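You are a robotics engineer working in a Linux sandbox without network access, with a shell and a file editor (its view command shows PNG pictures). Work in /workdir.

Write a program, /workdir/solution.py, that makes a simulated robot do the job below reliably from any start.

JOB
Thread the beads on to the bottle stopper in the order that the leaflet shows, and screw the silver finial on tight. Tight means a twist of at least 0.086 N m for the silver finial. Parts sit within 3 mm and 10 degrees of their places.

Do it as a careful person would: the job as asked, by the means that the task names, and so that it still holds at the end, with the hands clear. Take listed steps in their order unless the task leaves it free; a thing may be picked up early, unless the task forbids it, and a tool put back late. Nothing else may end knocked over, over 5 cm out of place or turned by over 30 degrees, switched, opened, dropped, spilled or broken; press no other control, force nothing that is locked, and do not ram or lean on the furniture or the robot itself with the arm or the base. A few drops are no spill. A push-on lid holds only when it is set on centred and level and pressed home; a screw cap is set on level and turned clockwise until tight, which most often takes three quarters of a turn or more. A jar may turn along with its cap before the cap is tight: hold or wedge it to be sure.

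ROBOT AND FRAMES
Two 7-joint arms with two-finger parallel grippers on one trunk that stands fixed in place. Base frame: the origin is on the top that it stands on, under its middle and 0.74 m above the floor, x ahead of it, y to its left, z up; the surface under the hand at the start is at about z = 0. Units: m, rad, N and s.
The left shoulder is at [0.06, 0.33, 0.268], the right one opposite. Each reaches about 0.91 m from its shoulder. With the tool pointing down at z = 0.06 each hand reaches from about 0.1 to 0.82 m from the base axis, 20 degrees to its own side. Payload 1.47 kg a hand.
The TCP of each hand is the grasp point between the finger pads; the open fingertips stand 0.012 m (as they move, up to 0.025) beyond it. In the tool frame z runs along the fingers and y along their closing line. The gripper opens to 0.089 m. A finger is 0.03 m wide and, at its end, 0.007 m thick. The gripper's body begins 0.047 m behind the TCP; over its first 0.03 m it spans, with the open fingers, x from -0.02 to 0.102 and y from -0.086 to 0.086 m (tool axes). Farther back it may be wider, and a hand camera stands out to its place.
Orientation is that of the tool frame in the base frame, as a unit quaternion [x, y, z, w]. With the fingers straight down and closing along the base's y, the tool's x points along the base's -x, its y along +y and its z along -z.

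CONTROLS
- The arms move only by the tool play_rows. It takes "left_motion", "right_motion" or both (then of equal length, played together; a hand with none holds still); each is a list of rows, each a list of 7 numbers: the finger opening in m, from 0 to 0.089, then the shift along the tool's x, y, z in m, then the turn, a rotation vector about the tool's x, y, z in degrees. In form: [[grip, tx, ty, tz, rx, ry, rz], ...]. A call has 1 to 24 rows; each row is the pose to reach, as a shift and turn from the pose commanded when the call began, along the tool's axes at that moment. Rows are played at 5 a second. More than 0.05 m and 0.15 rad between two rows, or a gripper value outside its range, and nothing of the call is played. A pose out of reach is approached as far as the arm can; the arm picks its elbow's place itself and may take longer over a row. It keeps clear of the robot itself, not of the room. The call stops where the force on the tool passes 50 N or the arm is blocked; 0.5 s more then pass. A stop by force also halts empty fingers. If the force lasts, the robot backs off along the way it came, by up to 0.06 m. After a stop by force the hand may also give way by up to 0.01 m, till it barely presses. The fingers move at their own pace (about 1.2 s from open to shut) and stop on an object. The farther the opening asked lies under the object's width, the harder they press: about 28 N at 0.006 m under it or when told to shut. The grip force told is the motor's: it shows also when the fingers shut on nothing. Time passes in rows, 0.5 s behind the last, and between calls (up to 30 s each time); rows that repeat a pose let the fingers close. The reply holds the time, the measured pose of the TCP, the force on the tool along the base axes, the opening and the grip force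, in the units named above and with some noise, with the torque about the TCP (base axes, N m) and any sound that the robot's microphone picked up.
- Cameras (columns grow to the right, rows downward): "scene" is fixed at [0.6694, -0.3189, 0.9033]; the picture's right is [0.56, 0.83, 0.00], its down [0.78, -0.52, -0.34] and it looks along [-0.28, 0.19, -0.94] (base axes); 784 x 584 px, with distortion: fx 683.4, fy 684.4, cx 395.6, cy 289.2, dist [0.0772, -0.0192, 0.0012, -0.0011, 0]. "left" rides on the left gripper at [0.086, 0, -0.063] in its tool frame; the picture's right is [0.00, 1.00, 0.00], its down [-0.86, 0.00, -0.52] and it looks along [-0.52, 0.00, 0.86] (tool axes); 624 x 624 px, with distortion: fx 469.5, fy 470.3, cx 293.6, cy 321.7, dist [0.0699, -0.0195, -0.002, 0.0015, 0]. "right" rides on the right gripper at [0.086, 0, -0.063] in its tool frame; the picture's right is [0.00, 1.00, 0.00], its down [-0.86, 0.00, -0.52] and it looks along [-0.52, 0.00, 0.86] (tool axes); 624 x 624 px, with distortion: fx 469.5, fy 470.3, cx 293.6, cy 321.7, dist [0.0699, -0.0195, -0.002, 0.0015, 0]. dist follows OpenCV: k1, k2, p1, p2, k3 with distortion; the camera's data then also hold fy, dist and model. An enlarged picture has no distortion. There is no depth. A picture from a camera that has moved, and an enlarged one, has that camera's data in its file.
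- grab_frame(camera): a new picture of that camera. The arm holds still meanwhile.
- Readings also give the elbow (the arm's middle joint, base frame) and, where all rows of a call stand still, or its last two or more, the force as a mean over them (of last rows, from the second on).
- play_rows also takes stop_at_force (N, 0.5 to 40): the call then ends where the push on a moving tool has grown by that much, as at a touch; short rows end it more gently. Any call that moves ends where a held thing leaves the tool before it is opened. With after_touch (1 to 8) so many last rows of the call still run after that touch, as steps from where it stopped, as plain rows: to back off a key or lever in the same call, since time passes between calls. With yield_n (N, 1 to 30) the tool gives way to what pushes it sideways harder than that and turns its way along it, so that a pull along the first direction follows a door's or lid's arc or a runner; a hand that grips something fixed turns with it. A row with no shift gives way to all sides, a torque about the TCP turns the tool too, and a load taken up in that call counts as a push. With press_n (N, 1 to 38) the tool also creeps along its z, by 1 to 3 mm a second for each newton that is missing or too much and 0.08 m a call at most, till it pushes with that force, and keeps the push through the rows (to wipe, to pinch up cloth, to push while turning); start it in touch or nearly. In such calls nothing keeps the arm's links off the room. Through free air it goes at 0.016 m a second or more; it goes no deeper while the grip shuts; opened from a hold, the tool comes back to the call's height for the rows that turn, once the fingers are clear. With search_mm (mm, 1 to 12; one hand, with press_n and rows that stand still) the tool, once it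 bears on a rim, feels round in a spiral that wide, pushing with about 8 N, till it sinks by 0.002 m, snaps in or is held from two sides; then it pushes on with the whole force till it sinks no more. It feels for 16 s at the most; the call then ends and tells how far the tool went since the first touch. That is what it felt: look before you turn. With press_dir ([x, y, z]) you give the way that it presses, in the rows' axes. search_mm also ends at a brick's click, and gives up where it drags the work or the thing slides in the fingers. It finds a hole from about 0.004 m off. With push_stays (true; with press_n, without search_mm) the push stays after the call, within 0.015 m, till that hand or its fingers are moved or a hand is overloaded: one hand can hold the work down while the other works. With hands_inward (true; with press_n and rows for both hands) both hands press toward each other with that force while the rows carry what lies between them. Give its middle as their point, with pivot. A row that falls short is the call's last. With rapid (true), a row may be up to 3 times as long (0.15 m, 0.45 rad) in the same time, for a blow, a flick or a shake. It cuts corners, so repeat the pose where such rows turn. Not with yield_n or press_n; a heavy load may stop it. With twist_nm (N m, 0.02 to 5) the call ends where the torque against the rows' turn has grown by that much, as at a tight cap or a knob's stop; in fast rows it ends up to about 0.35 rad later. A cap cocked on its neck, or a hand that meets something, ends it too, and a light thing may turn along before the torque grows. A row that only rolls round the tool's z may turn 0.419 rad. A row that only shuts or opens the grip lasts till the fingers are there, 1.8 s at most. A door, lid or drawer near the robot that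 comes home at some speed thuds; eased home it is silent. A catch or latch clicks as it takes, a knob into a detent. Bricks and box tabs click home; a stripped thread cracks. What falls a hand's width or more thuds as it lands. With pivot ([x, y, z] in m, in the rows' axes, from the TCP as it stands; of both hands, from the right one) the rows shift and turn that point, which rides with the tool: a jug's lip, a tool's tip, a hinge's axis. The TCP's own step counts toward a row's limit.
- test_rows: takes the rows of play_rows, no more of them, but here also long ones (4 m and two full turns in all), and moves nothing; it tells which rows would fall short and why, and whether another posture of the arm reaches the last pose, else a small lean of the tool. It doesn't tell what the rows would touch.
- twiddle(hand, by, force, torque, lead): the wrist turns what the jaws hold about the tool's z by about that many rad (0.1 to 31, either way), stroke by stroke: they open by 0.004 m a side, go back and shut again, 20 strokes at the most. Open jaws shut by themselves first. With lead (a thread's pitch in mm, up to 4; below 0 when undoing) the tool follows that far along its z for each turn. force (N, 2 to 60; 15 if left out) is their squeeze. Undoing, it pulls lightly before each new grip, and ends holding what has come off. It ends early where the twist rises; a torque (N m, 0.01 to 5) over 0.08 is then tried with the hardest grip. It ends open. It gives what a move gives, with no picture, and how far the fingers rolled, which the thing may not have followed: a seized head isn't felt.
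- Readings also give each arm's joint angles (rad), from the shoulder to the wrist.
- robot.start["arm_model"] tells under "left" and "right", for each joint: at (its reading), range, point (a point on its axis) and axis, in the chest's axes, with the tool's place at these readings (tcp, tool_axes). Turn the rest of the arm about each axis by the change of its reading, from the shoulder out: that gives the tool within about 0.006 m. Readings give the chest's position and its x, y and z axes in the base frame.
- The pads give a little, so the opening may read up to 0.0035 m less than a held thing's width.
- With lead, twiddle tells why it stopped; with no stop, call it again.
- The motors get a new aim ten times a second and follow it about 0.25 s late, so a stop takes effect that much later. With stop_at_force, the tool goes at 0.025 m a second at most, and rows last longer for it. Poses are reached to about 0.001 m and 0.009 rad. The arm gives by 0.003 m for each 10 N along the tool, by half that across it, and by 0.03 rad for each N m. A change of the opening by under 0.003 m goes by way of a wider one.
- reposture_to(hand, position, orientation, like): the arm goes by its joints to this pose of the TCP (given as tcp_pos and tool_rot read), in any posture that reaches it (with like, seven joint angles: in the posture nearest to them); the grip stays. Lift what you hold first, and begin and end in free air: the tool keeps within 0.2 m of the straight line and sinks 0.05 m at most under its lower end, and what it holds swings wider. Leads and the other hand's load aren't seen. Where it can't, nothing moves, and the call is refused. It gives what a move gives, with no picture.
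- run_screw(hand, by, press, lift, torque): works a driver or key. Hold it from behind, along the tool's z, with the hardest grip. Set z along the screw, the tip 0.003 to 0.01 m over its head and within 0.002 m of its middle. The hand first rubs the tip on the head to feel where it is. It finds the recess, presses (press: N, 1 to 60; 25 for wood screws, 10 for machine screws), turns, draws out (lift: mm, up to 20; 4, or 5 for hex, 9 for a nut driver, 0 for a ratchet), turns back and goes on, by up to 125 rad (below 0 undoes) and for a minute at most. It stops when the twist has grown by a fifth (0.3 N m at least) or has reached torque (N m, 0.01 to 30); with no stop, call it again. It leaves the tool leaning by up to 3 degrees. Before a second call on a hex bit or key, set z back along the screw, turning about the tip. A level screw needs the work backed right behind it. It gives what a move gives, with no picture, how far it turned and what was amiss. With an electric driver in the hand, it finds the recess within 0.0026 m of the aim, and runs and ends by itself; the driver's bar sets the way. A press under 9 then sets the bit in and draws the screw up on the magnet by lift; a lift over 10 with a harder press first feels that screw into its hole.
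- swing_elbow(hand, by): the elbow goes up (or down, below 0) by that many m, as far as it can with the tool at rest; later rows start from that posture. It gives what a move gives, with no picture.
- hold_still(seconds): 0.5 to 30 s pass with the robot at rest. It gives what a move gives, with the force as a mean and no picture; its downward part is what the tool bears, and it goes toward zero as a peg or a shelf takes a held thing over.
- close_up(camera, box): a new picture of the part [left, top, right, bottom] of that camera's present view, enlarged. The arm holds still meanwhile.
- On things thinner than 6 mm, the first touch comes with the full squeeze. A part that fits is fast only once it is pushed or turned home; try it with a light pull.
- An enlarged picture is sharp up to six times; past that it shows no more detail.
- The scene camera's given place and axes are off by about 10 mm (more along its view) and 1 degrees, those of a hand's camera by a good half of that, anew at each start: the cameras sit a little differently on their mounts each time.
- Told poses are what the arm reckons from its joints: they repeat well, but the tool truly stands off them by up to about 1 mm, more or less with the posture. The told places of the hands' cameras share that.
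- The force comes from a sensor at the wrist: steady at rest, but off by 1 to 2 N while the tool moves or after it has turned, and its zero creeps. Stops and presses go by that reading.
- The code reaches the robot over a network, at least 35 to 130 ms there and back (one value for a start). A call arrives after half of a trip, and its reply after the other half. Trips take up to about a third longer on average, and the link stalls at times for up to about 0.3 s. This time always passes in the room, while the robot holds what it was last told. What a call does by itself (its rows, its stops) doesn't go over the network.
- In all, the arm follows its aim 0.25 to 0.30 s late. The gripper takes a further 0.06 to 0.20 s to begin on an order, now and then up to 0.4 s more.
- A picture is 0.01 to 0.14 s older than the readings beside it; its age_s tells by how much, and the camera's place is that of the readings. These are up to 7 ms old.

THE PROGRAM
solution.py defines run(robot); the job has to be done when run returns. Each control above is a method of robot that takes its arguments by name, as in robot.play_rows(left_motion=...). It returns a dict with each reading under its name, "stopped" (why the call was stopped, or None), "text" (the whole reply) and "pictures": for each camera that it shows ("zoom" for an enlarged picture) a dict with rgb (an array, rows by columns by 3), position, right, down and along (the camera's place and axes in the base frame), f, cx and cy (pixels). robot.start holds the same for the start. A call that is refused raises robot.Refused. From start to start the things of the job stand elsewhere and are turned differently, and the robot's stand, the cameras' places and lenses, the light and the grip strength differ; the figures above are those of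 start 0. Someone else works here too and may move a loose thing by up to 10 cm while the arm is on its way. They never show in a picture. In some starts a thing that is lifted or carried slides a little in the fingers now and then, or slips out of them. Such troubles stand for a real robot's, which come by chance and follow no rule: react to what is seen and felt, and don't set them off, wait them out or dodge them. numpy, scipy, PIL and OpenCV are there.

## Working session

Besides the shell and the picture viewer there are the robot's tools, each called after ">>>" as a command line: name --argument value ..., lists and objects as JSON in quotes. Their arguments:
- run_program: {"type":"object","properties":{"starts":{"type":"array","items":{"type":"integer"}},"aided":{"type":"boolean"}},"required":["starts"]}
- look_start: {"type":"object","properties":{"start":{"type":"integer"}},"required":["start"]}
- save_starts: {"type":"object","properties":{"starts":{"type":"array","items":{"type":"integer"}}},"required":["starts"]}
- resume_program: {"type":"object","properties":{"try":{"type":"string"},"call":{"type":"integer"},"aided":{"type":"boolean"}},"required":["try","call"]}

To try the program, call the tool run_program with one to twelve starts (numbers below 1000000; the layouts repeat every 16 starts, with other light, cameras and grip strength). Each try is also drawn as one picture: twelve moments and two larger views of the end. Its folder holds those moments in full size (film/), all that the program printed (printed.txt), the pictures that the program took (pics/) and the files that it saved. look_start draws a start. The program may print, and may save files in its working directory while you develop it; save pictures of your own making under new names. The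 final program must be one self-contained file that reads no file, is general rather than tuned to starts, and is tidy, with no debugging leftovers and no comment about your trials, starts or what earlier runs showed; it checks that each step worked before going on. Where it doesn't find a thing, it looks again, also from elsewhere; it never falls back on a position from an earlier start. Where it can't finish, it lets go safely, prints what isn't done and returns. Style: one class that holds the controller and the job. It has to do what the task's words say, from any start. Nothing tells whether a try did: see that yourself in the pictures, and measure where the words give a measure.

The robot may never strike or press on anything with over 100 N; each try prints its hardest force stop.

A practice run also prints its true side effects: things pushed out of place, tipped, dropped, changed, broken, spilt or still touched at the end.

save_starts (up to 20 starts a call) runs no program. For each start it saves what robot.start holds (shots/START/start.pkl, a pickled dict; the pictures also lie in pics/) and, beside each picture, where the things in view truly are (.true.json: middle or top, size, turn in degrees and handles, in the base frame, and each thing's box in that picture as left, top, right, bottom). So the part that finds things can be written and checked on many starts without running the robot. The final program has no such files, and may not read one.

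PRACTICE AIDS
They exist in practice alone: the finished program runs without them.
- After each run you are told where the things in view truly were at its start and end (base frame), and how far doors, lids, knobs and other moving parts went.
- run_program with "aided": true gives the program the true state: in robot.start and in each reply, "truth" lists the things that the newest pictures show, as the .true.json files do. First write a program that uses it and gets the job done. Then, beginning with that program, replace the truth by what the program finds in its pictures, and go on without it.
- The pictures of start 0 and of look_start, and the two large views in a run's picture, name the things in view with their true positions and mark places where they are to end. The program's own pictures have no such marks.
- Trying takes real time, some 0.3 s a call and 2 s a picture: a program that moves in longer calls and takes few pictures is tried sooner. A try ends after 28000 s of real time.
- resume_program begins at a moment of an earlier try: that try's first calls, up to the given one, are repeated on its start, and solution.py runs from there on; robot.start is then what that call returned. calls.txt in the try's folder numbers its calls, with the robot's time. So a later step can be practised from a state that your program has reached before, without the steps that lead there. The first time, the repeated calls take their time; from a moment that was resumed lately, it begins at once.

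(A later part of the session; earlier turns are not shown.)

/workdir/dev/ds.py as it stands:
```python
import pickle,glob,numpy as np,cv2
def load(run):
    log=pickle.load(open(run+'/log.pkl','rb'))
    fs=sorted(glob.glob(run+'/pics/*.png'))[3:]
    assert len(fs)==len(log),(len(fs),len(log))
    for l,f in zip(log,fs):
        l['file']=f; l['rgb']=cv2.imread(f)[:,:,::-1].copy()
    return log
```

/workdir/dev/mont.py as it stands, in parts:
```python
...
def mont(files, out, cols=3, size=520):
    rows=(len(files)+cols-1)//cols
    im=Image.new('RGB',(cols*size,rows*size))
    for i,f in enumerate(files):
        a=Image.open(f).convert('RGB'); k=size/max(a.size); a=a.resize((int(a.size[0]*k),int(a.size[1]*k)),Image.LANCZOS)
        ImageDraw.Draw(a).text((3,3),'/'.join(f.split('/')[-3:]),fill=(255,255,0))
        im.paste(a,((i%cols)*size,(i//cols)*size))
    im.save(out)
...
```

View /workdir/pics/m1.png

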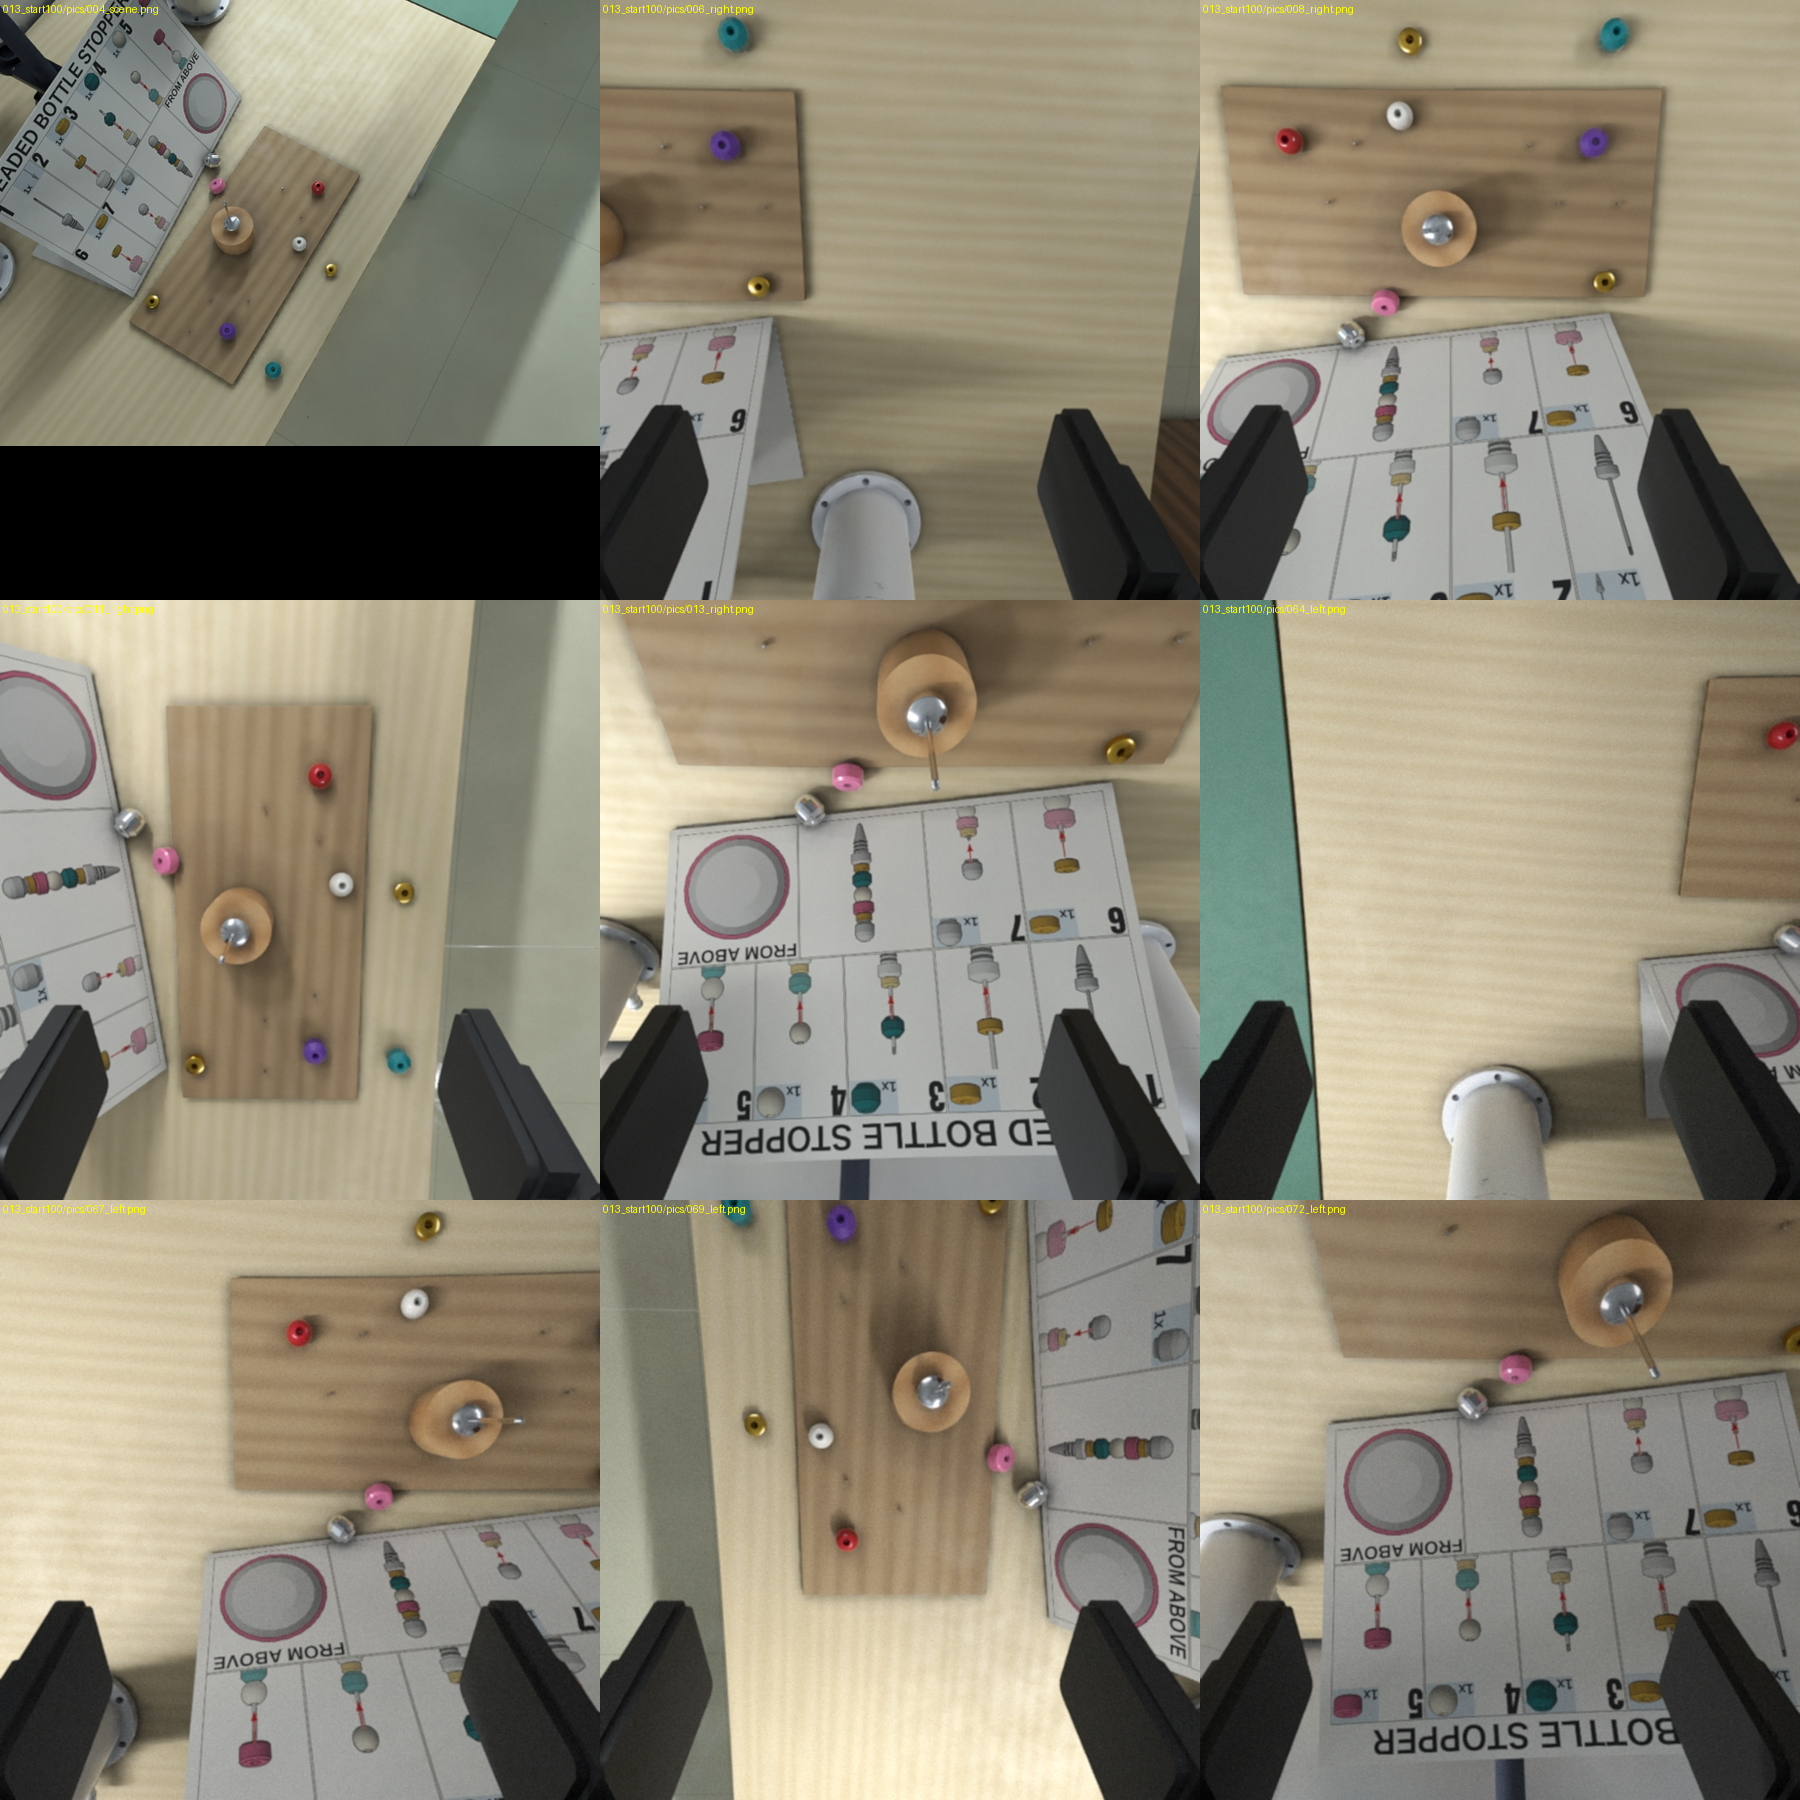

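View /workdir/pics/m2.png

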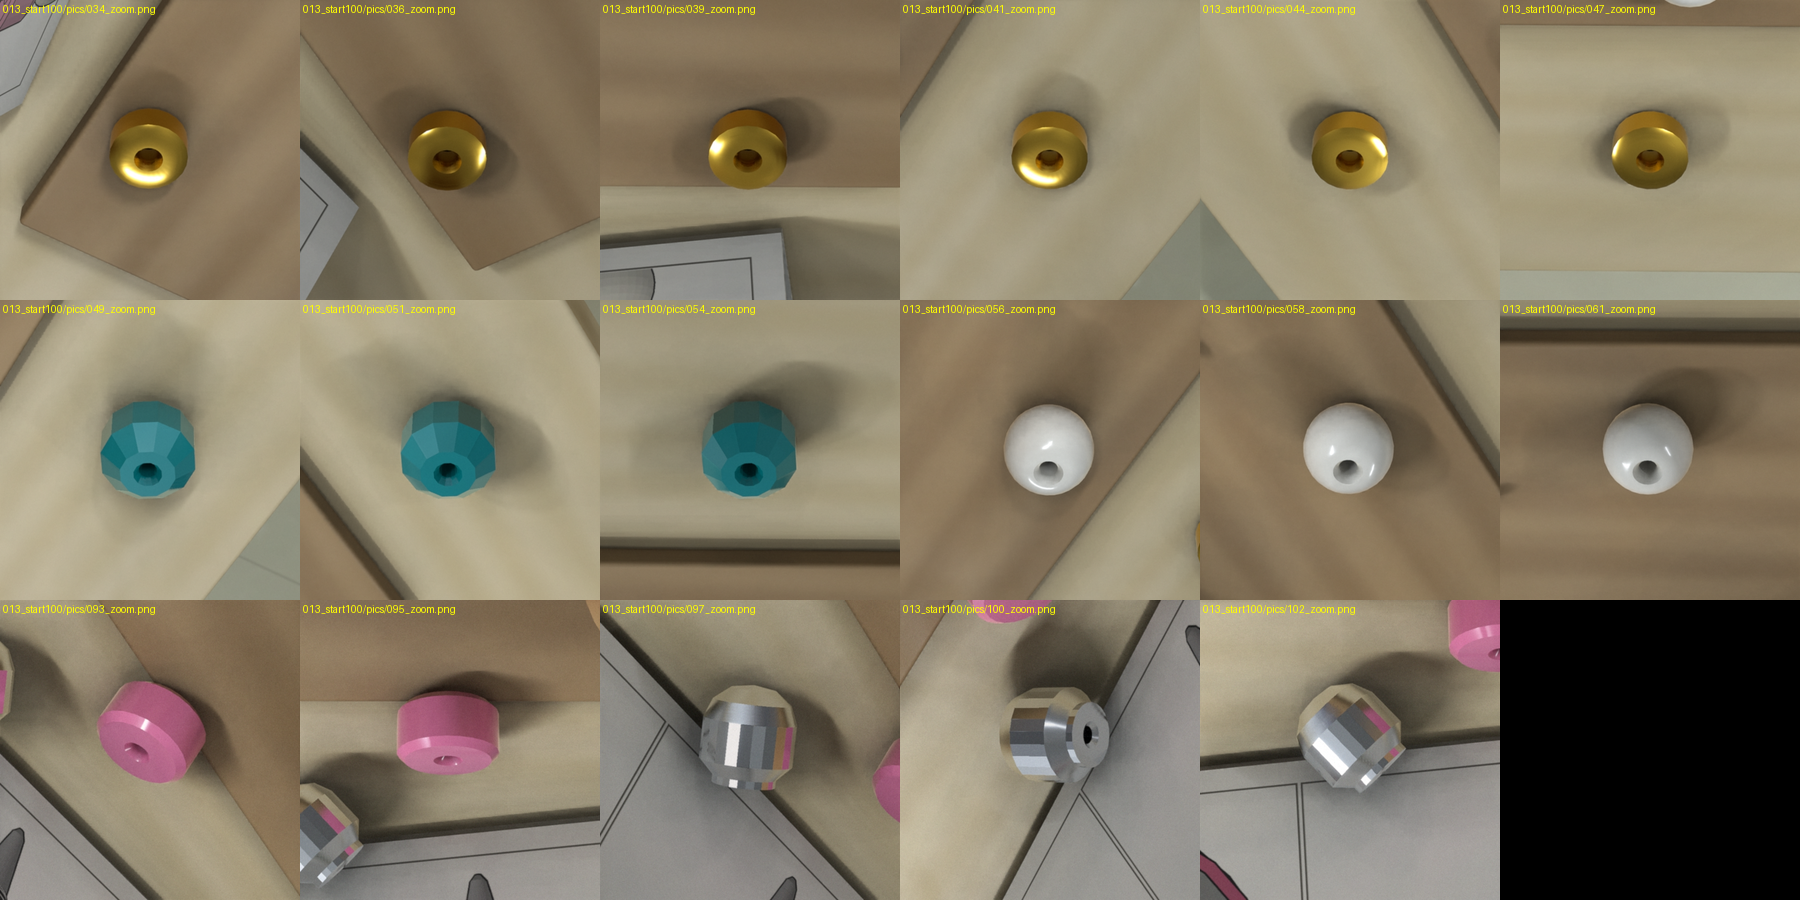

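View /workdir/pics/m3.png

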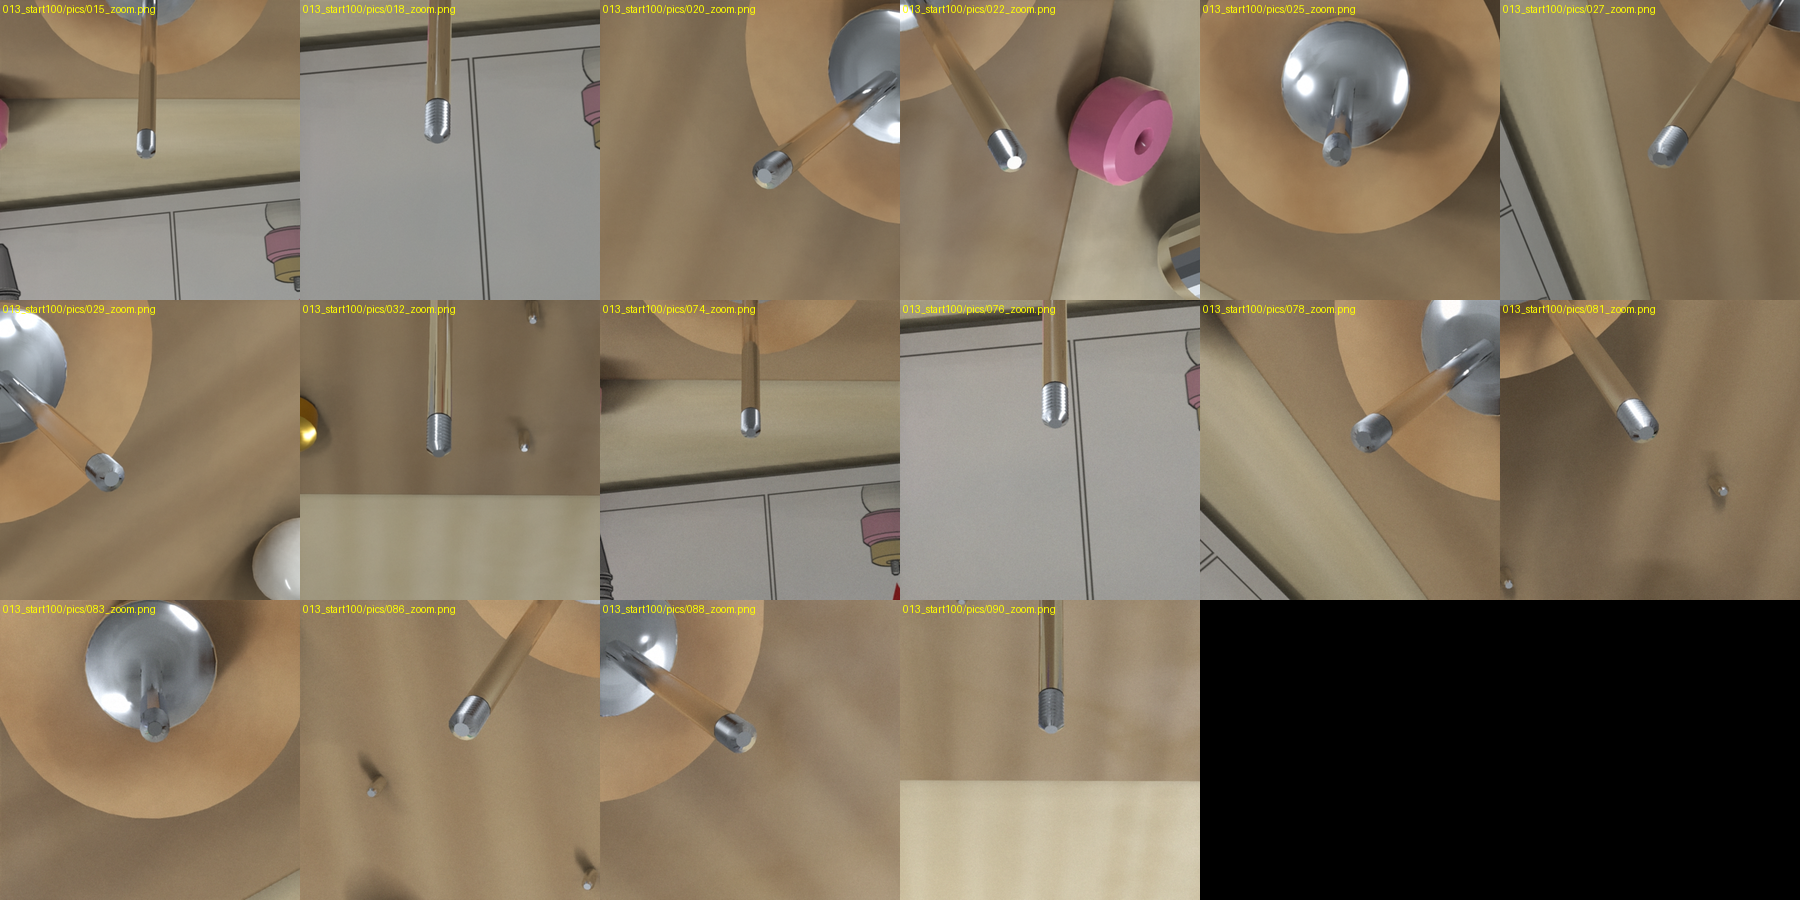

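```bash
cd /workdir && python -c "
import sys; sys.path.insert(0,'dev')
from ds import *; from mont import mont
f=[];w=[]
for s in (103,97,111):
    L=load('runs/013_start%d'%s)
    f+=[l['file'] for l in L if l['tag'] not in('scene','wide','leaf','rod')]
    w+=[l['file'] for l in L if l['tag'] in('wide',)][1:5:1]
mont(f,'pics/m2.png',9,210)
mont(w,'pics/m1.png',4,460)
"
```

```text
(no output)
```

View /workdir/pics/m2.png

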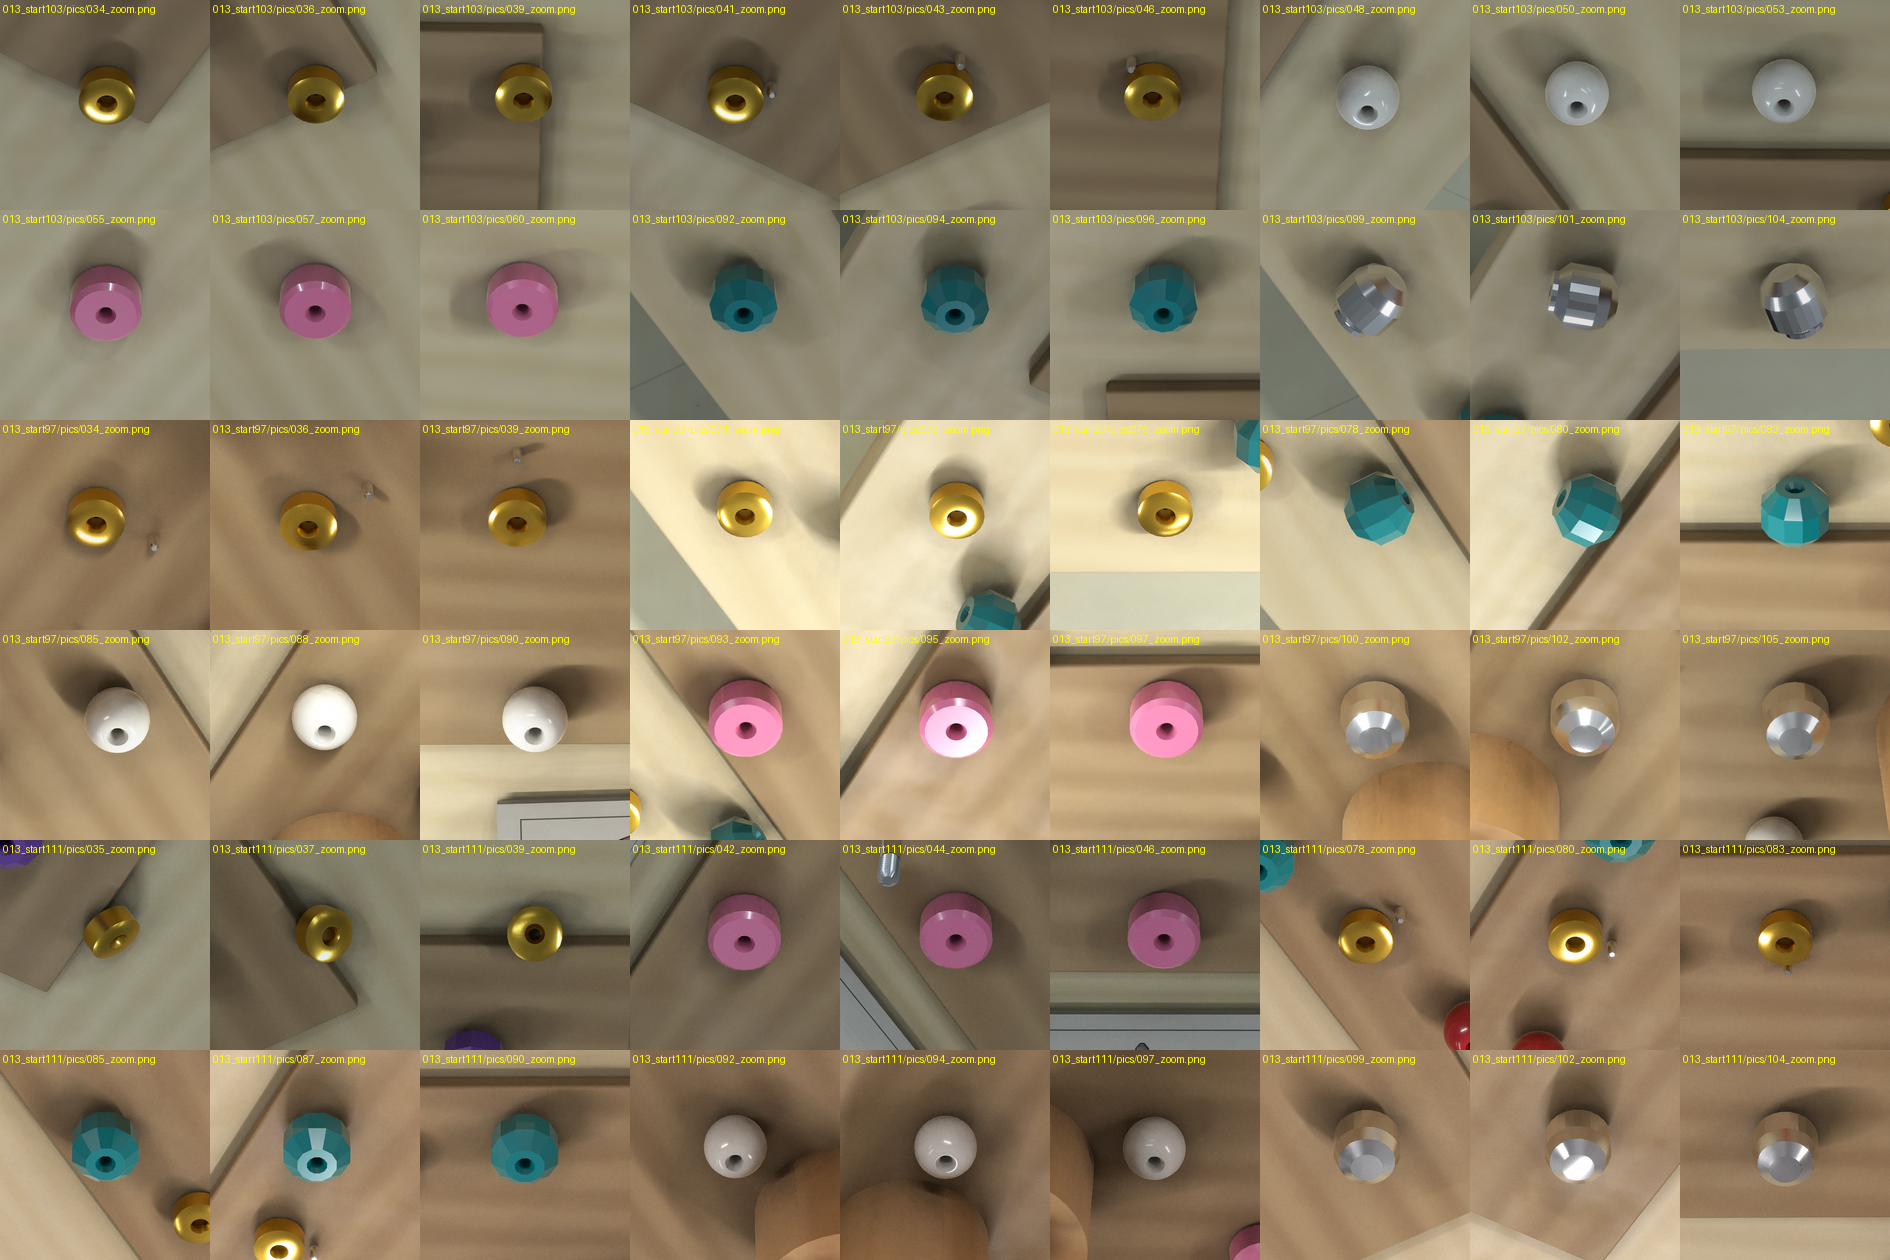

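View /workdir/pics/m1.png

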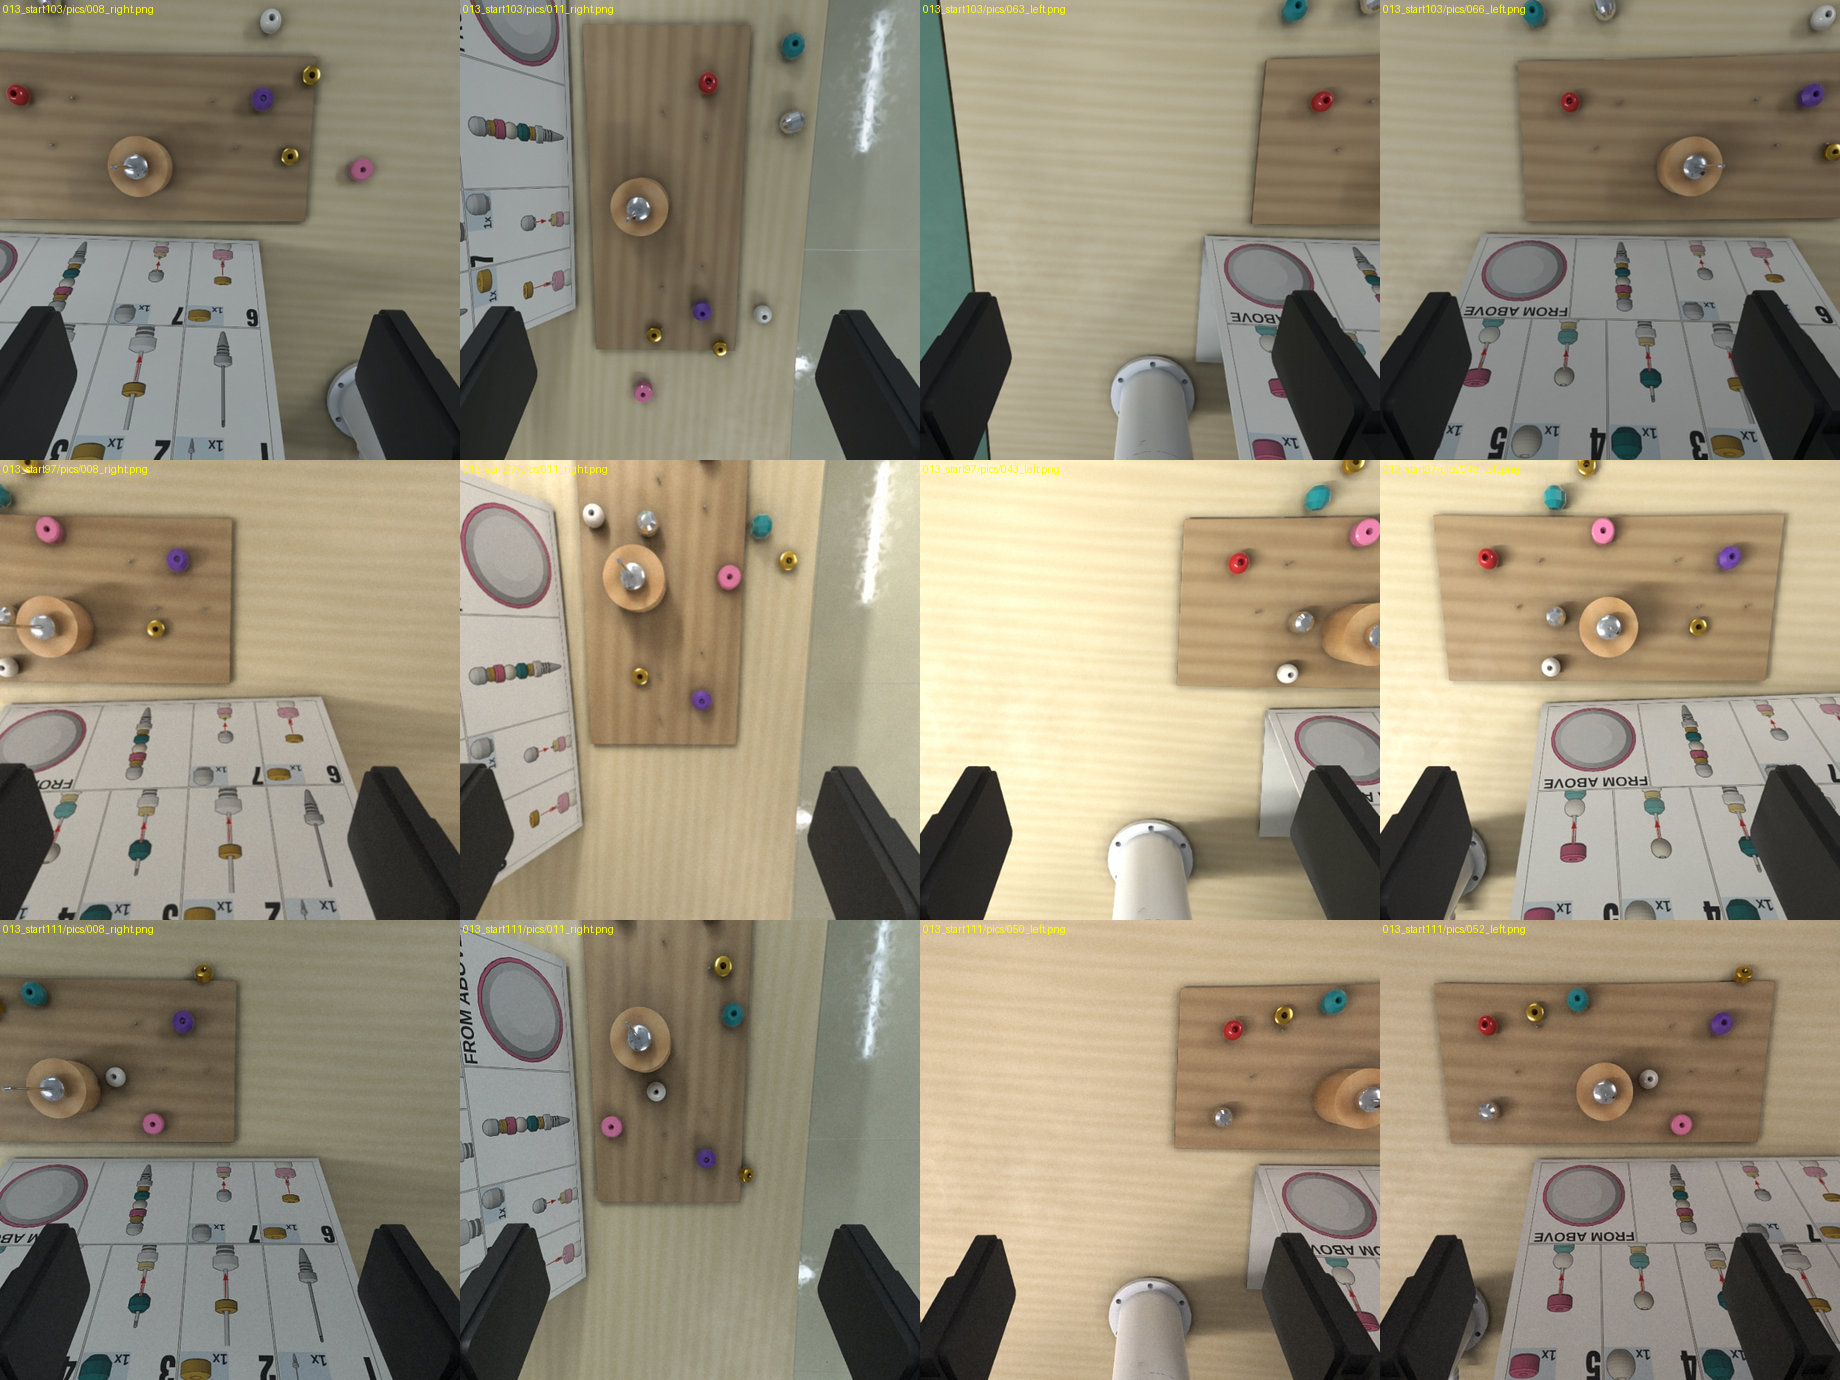

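```bash
cd /workdir && python -c "
import cv2,numpy as np
fs=['100/pics/097','100/pics/100','103/pics/101','97/pics/102','97/pics/080','97/pics/083','100/pics/095','111/pics/035','100/pics/056']
ims=[cv2.resize(cv2.imread('runs/013_start%s_zoom.png'%f)[162:462,162:462],(600,600),interpolation=cv2.INTER_CUBIC) for f in fs]
cv2.imwrite('pics/m1.png',np.vstack([np.hstack(ims[i:i+3]) for i in (0,3,6)]))
"; cat runs/013_start100/pics/097_zoom.json; python -c "
import pickle
L=pickle.load(open('/workdir/runs/013_start100/log.pkl','rb'))
print(L[5].keys()); print({k:v for k,v in L[5].items() if k not in('T','read')}); print(L[5]['read'].keys())"
```

```text
{"position": [0.3881, 0.2215, 0.3031], "right": [0.8665, -0.4991, 0.0022], "down": [-0.4271, -0.7391, 0.5208], "along": [-0.2584, -0.4522, -0.8537], "f": 2819.4, "cx": 317.5, "cy": 92.9, "age_s": 0.123}dict_keys(['cam', 'tag', 'T', 'read', 'position', 'right', 'down', 'along', 'f', 'cx', 'cy', 'age_s'])
{'cam': 'right', 'tag': 'rod', 'position': array([ 0.5368, -0.0588,  0.3939]), 'right': array([-0.0033, -1.    ,  0.0037]), 'down': array([-0.8544,  0.0046,  0.5196]), 'along': array([-0.5196, -0.0014, -0.8544]), 'f': 2819.4, 'cx': 318.0, 'cy': 317.1, 'age_s': 0.108}
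dict_keys(['stopped', '6.01 times; it has an f, cx and cy of its own', 'truth'])
```

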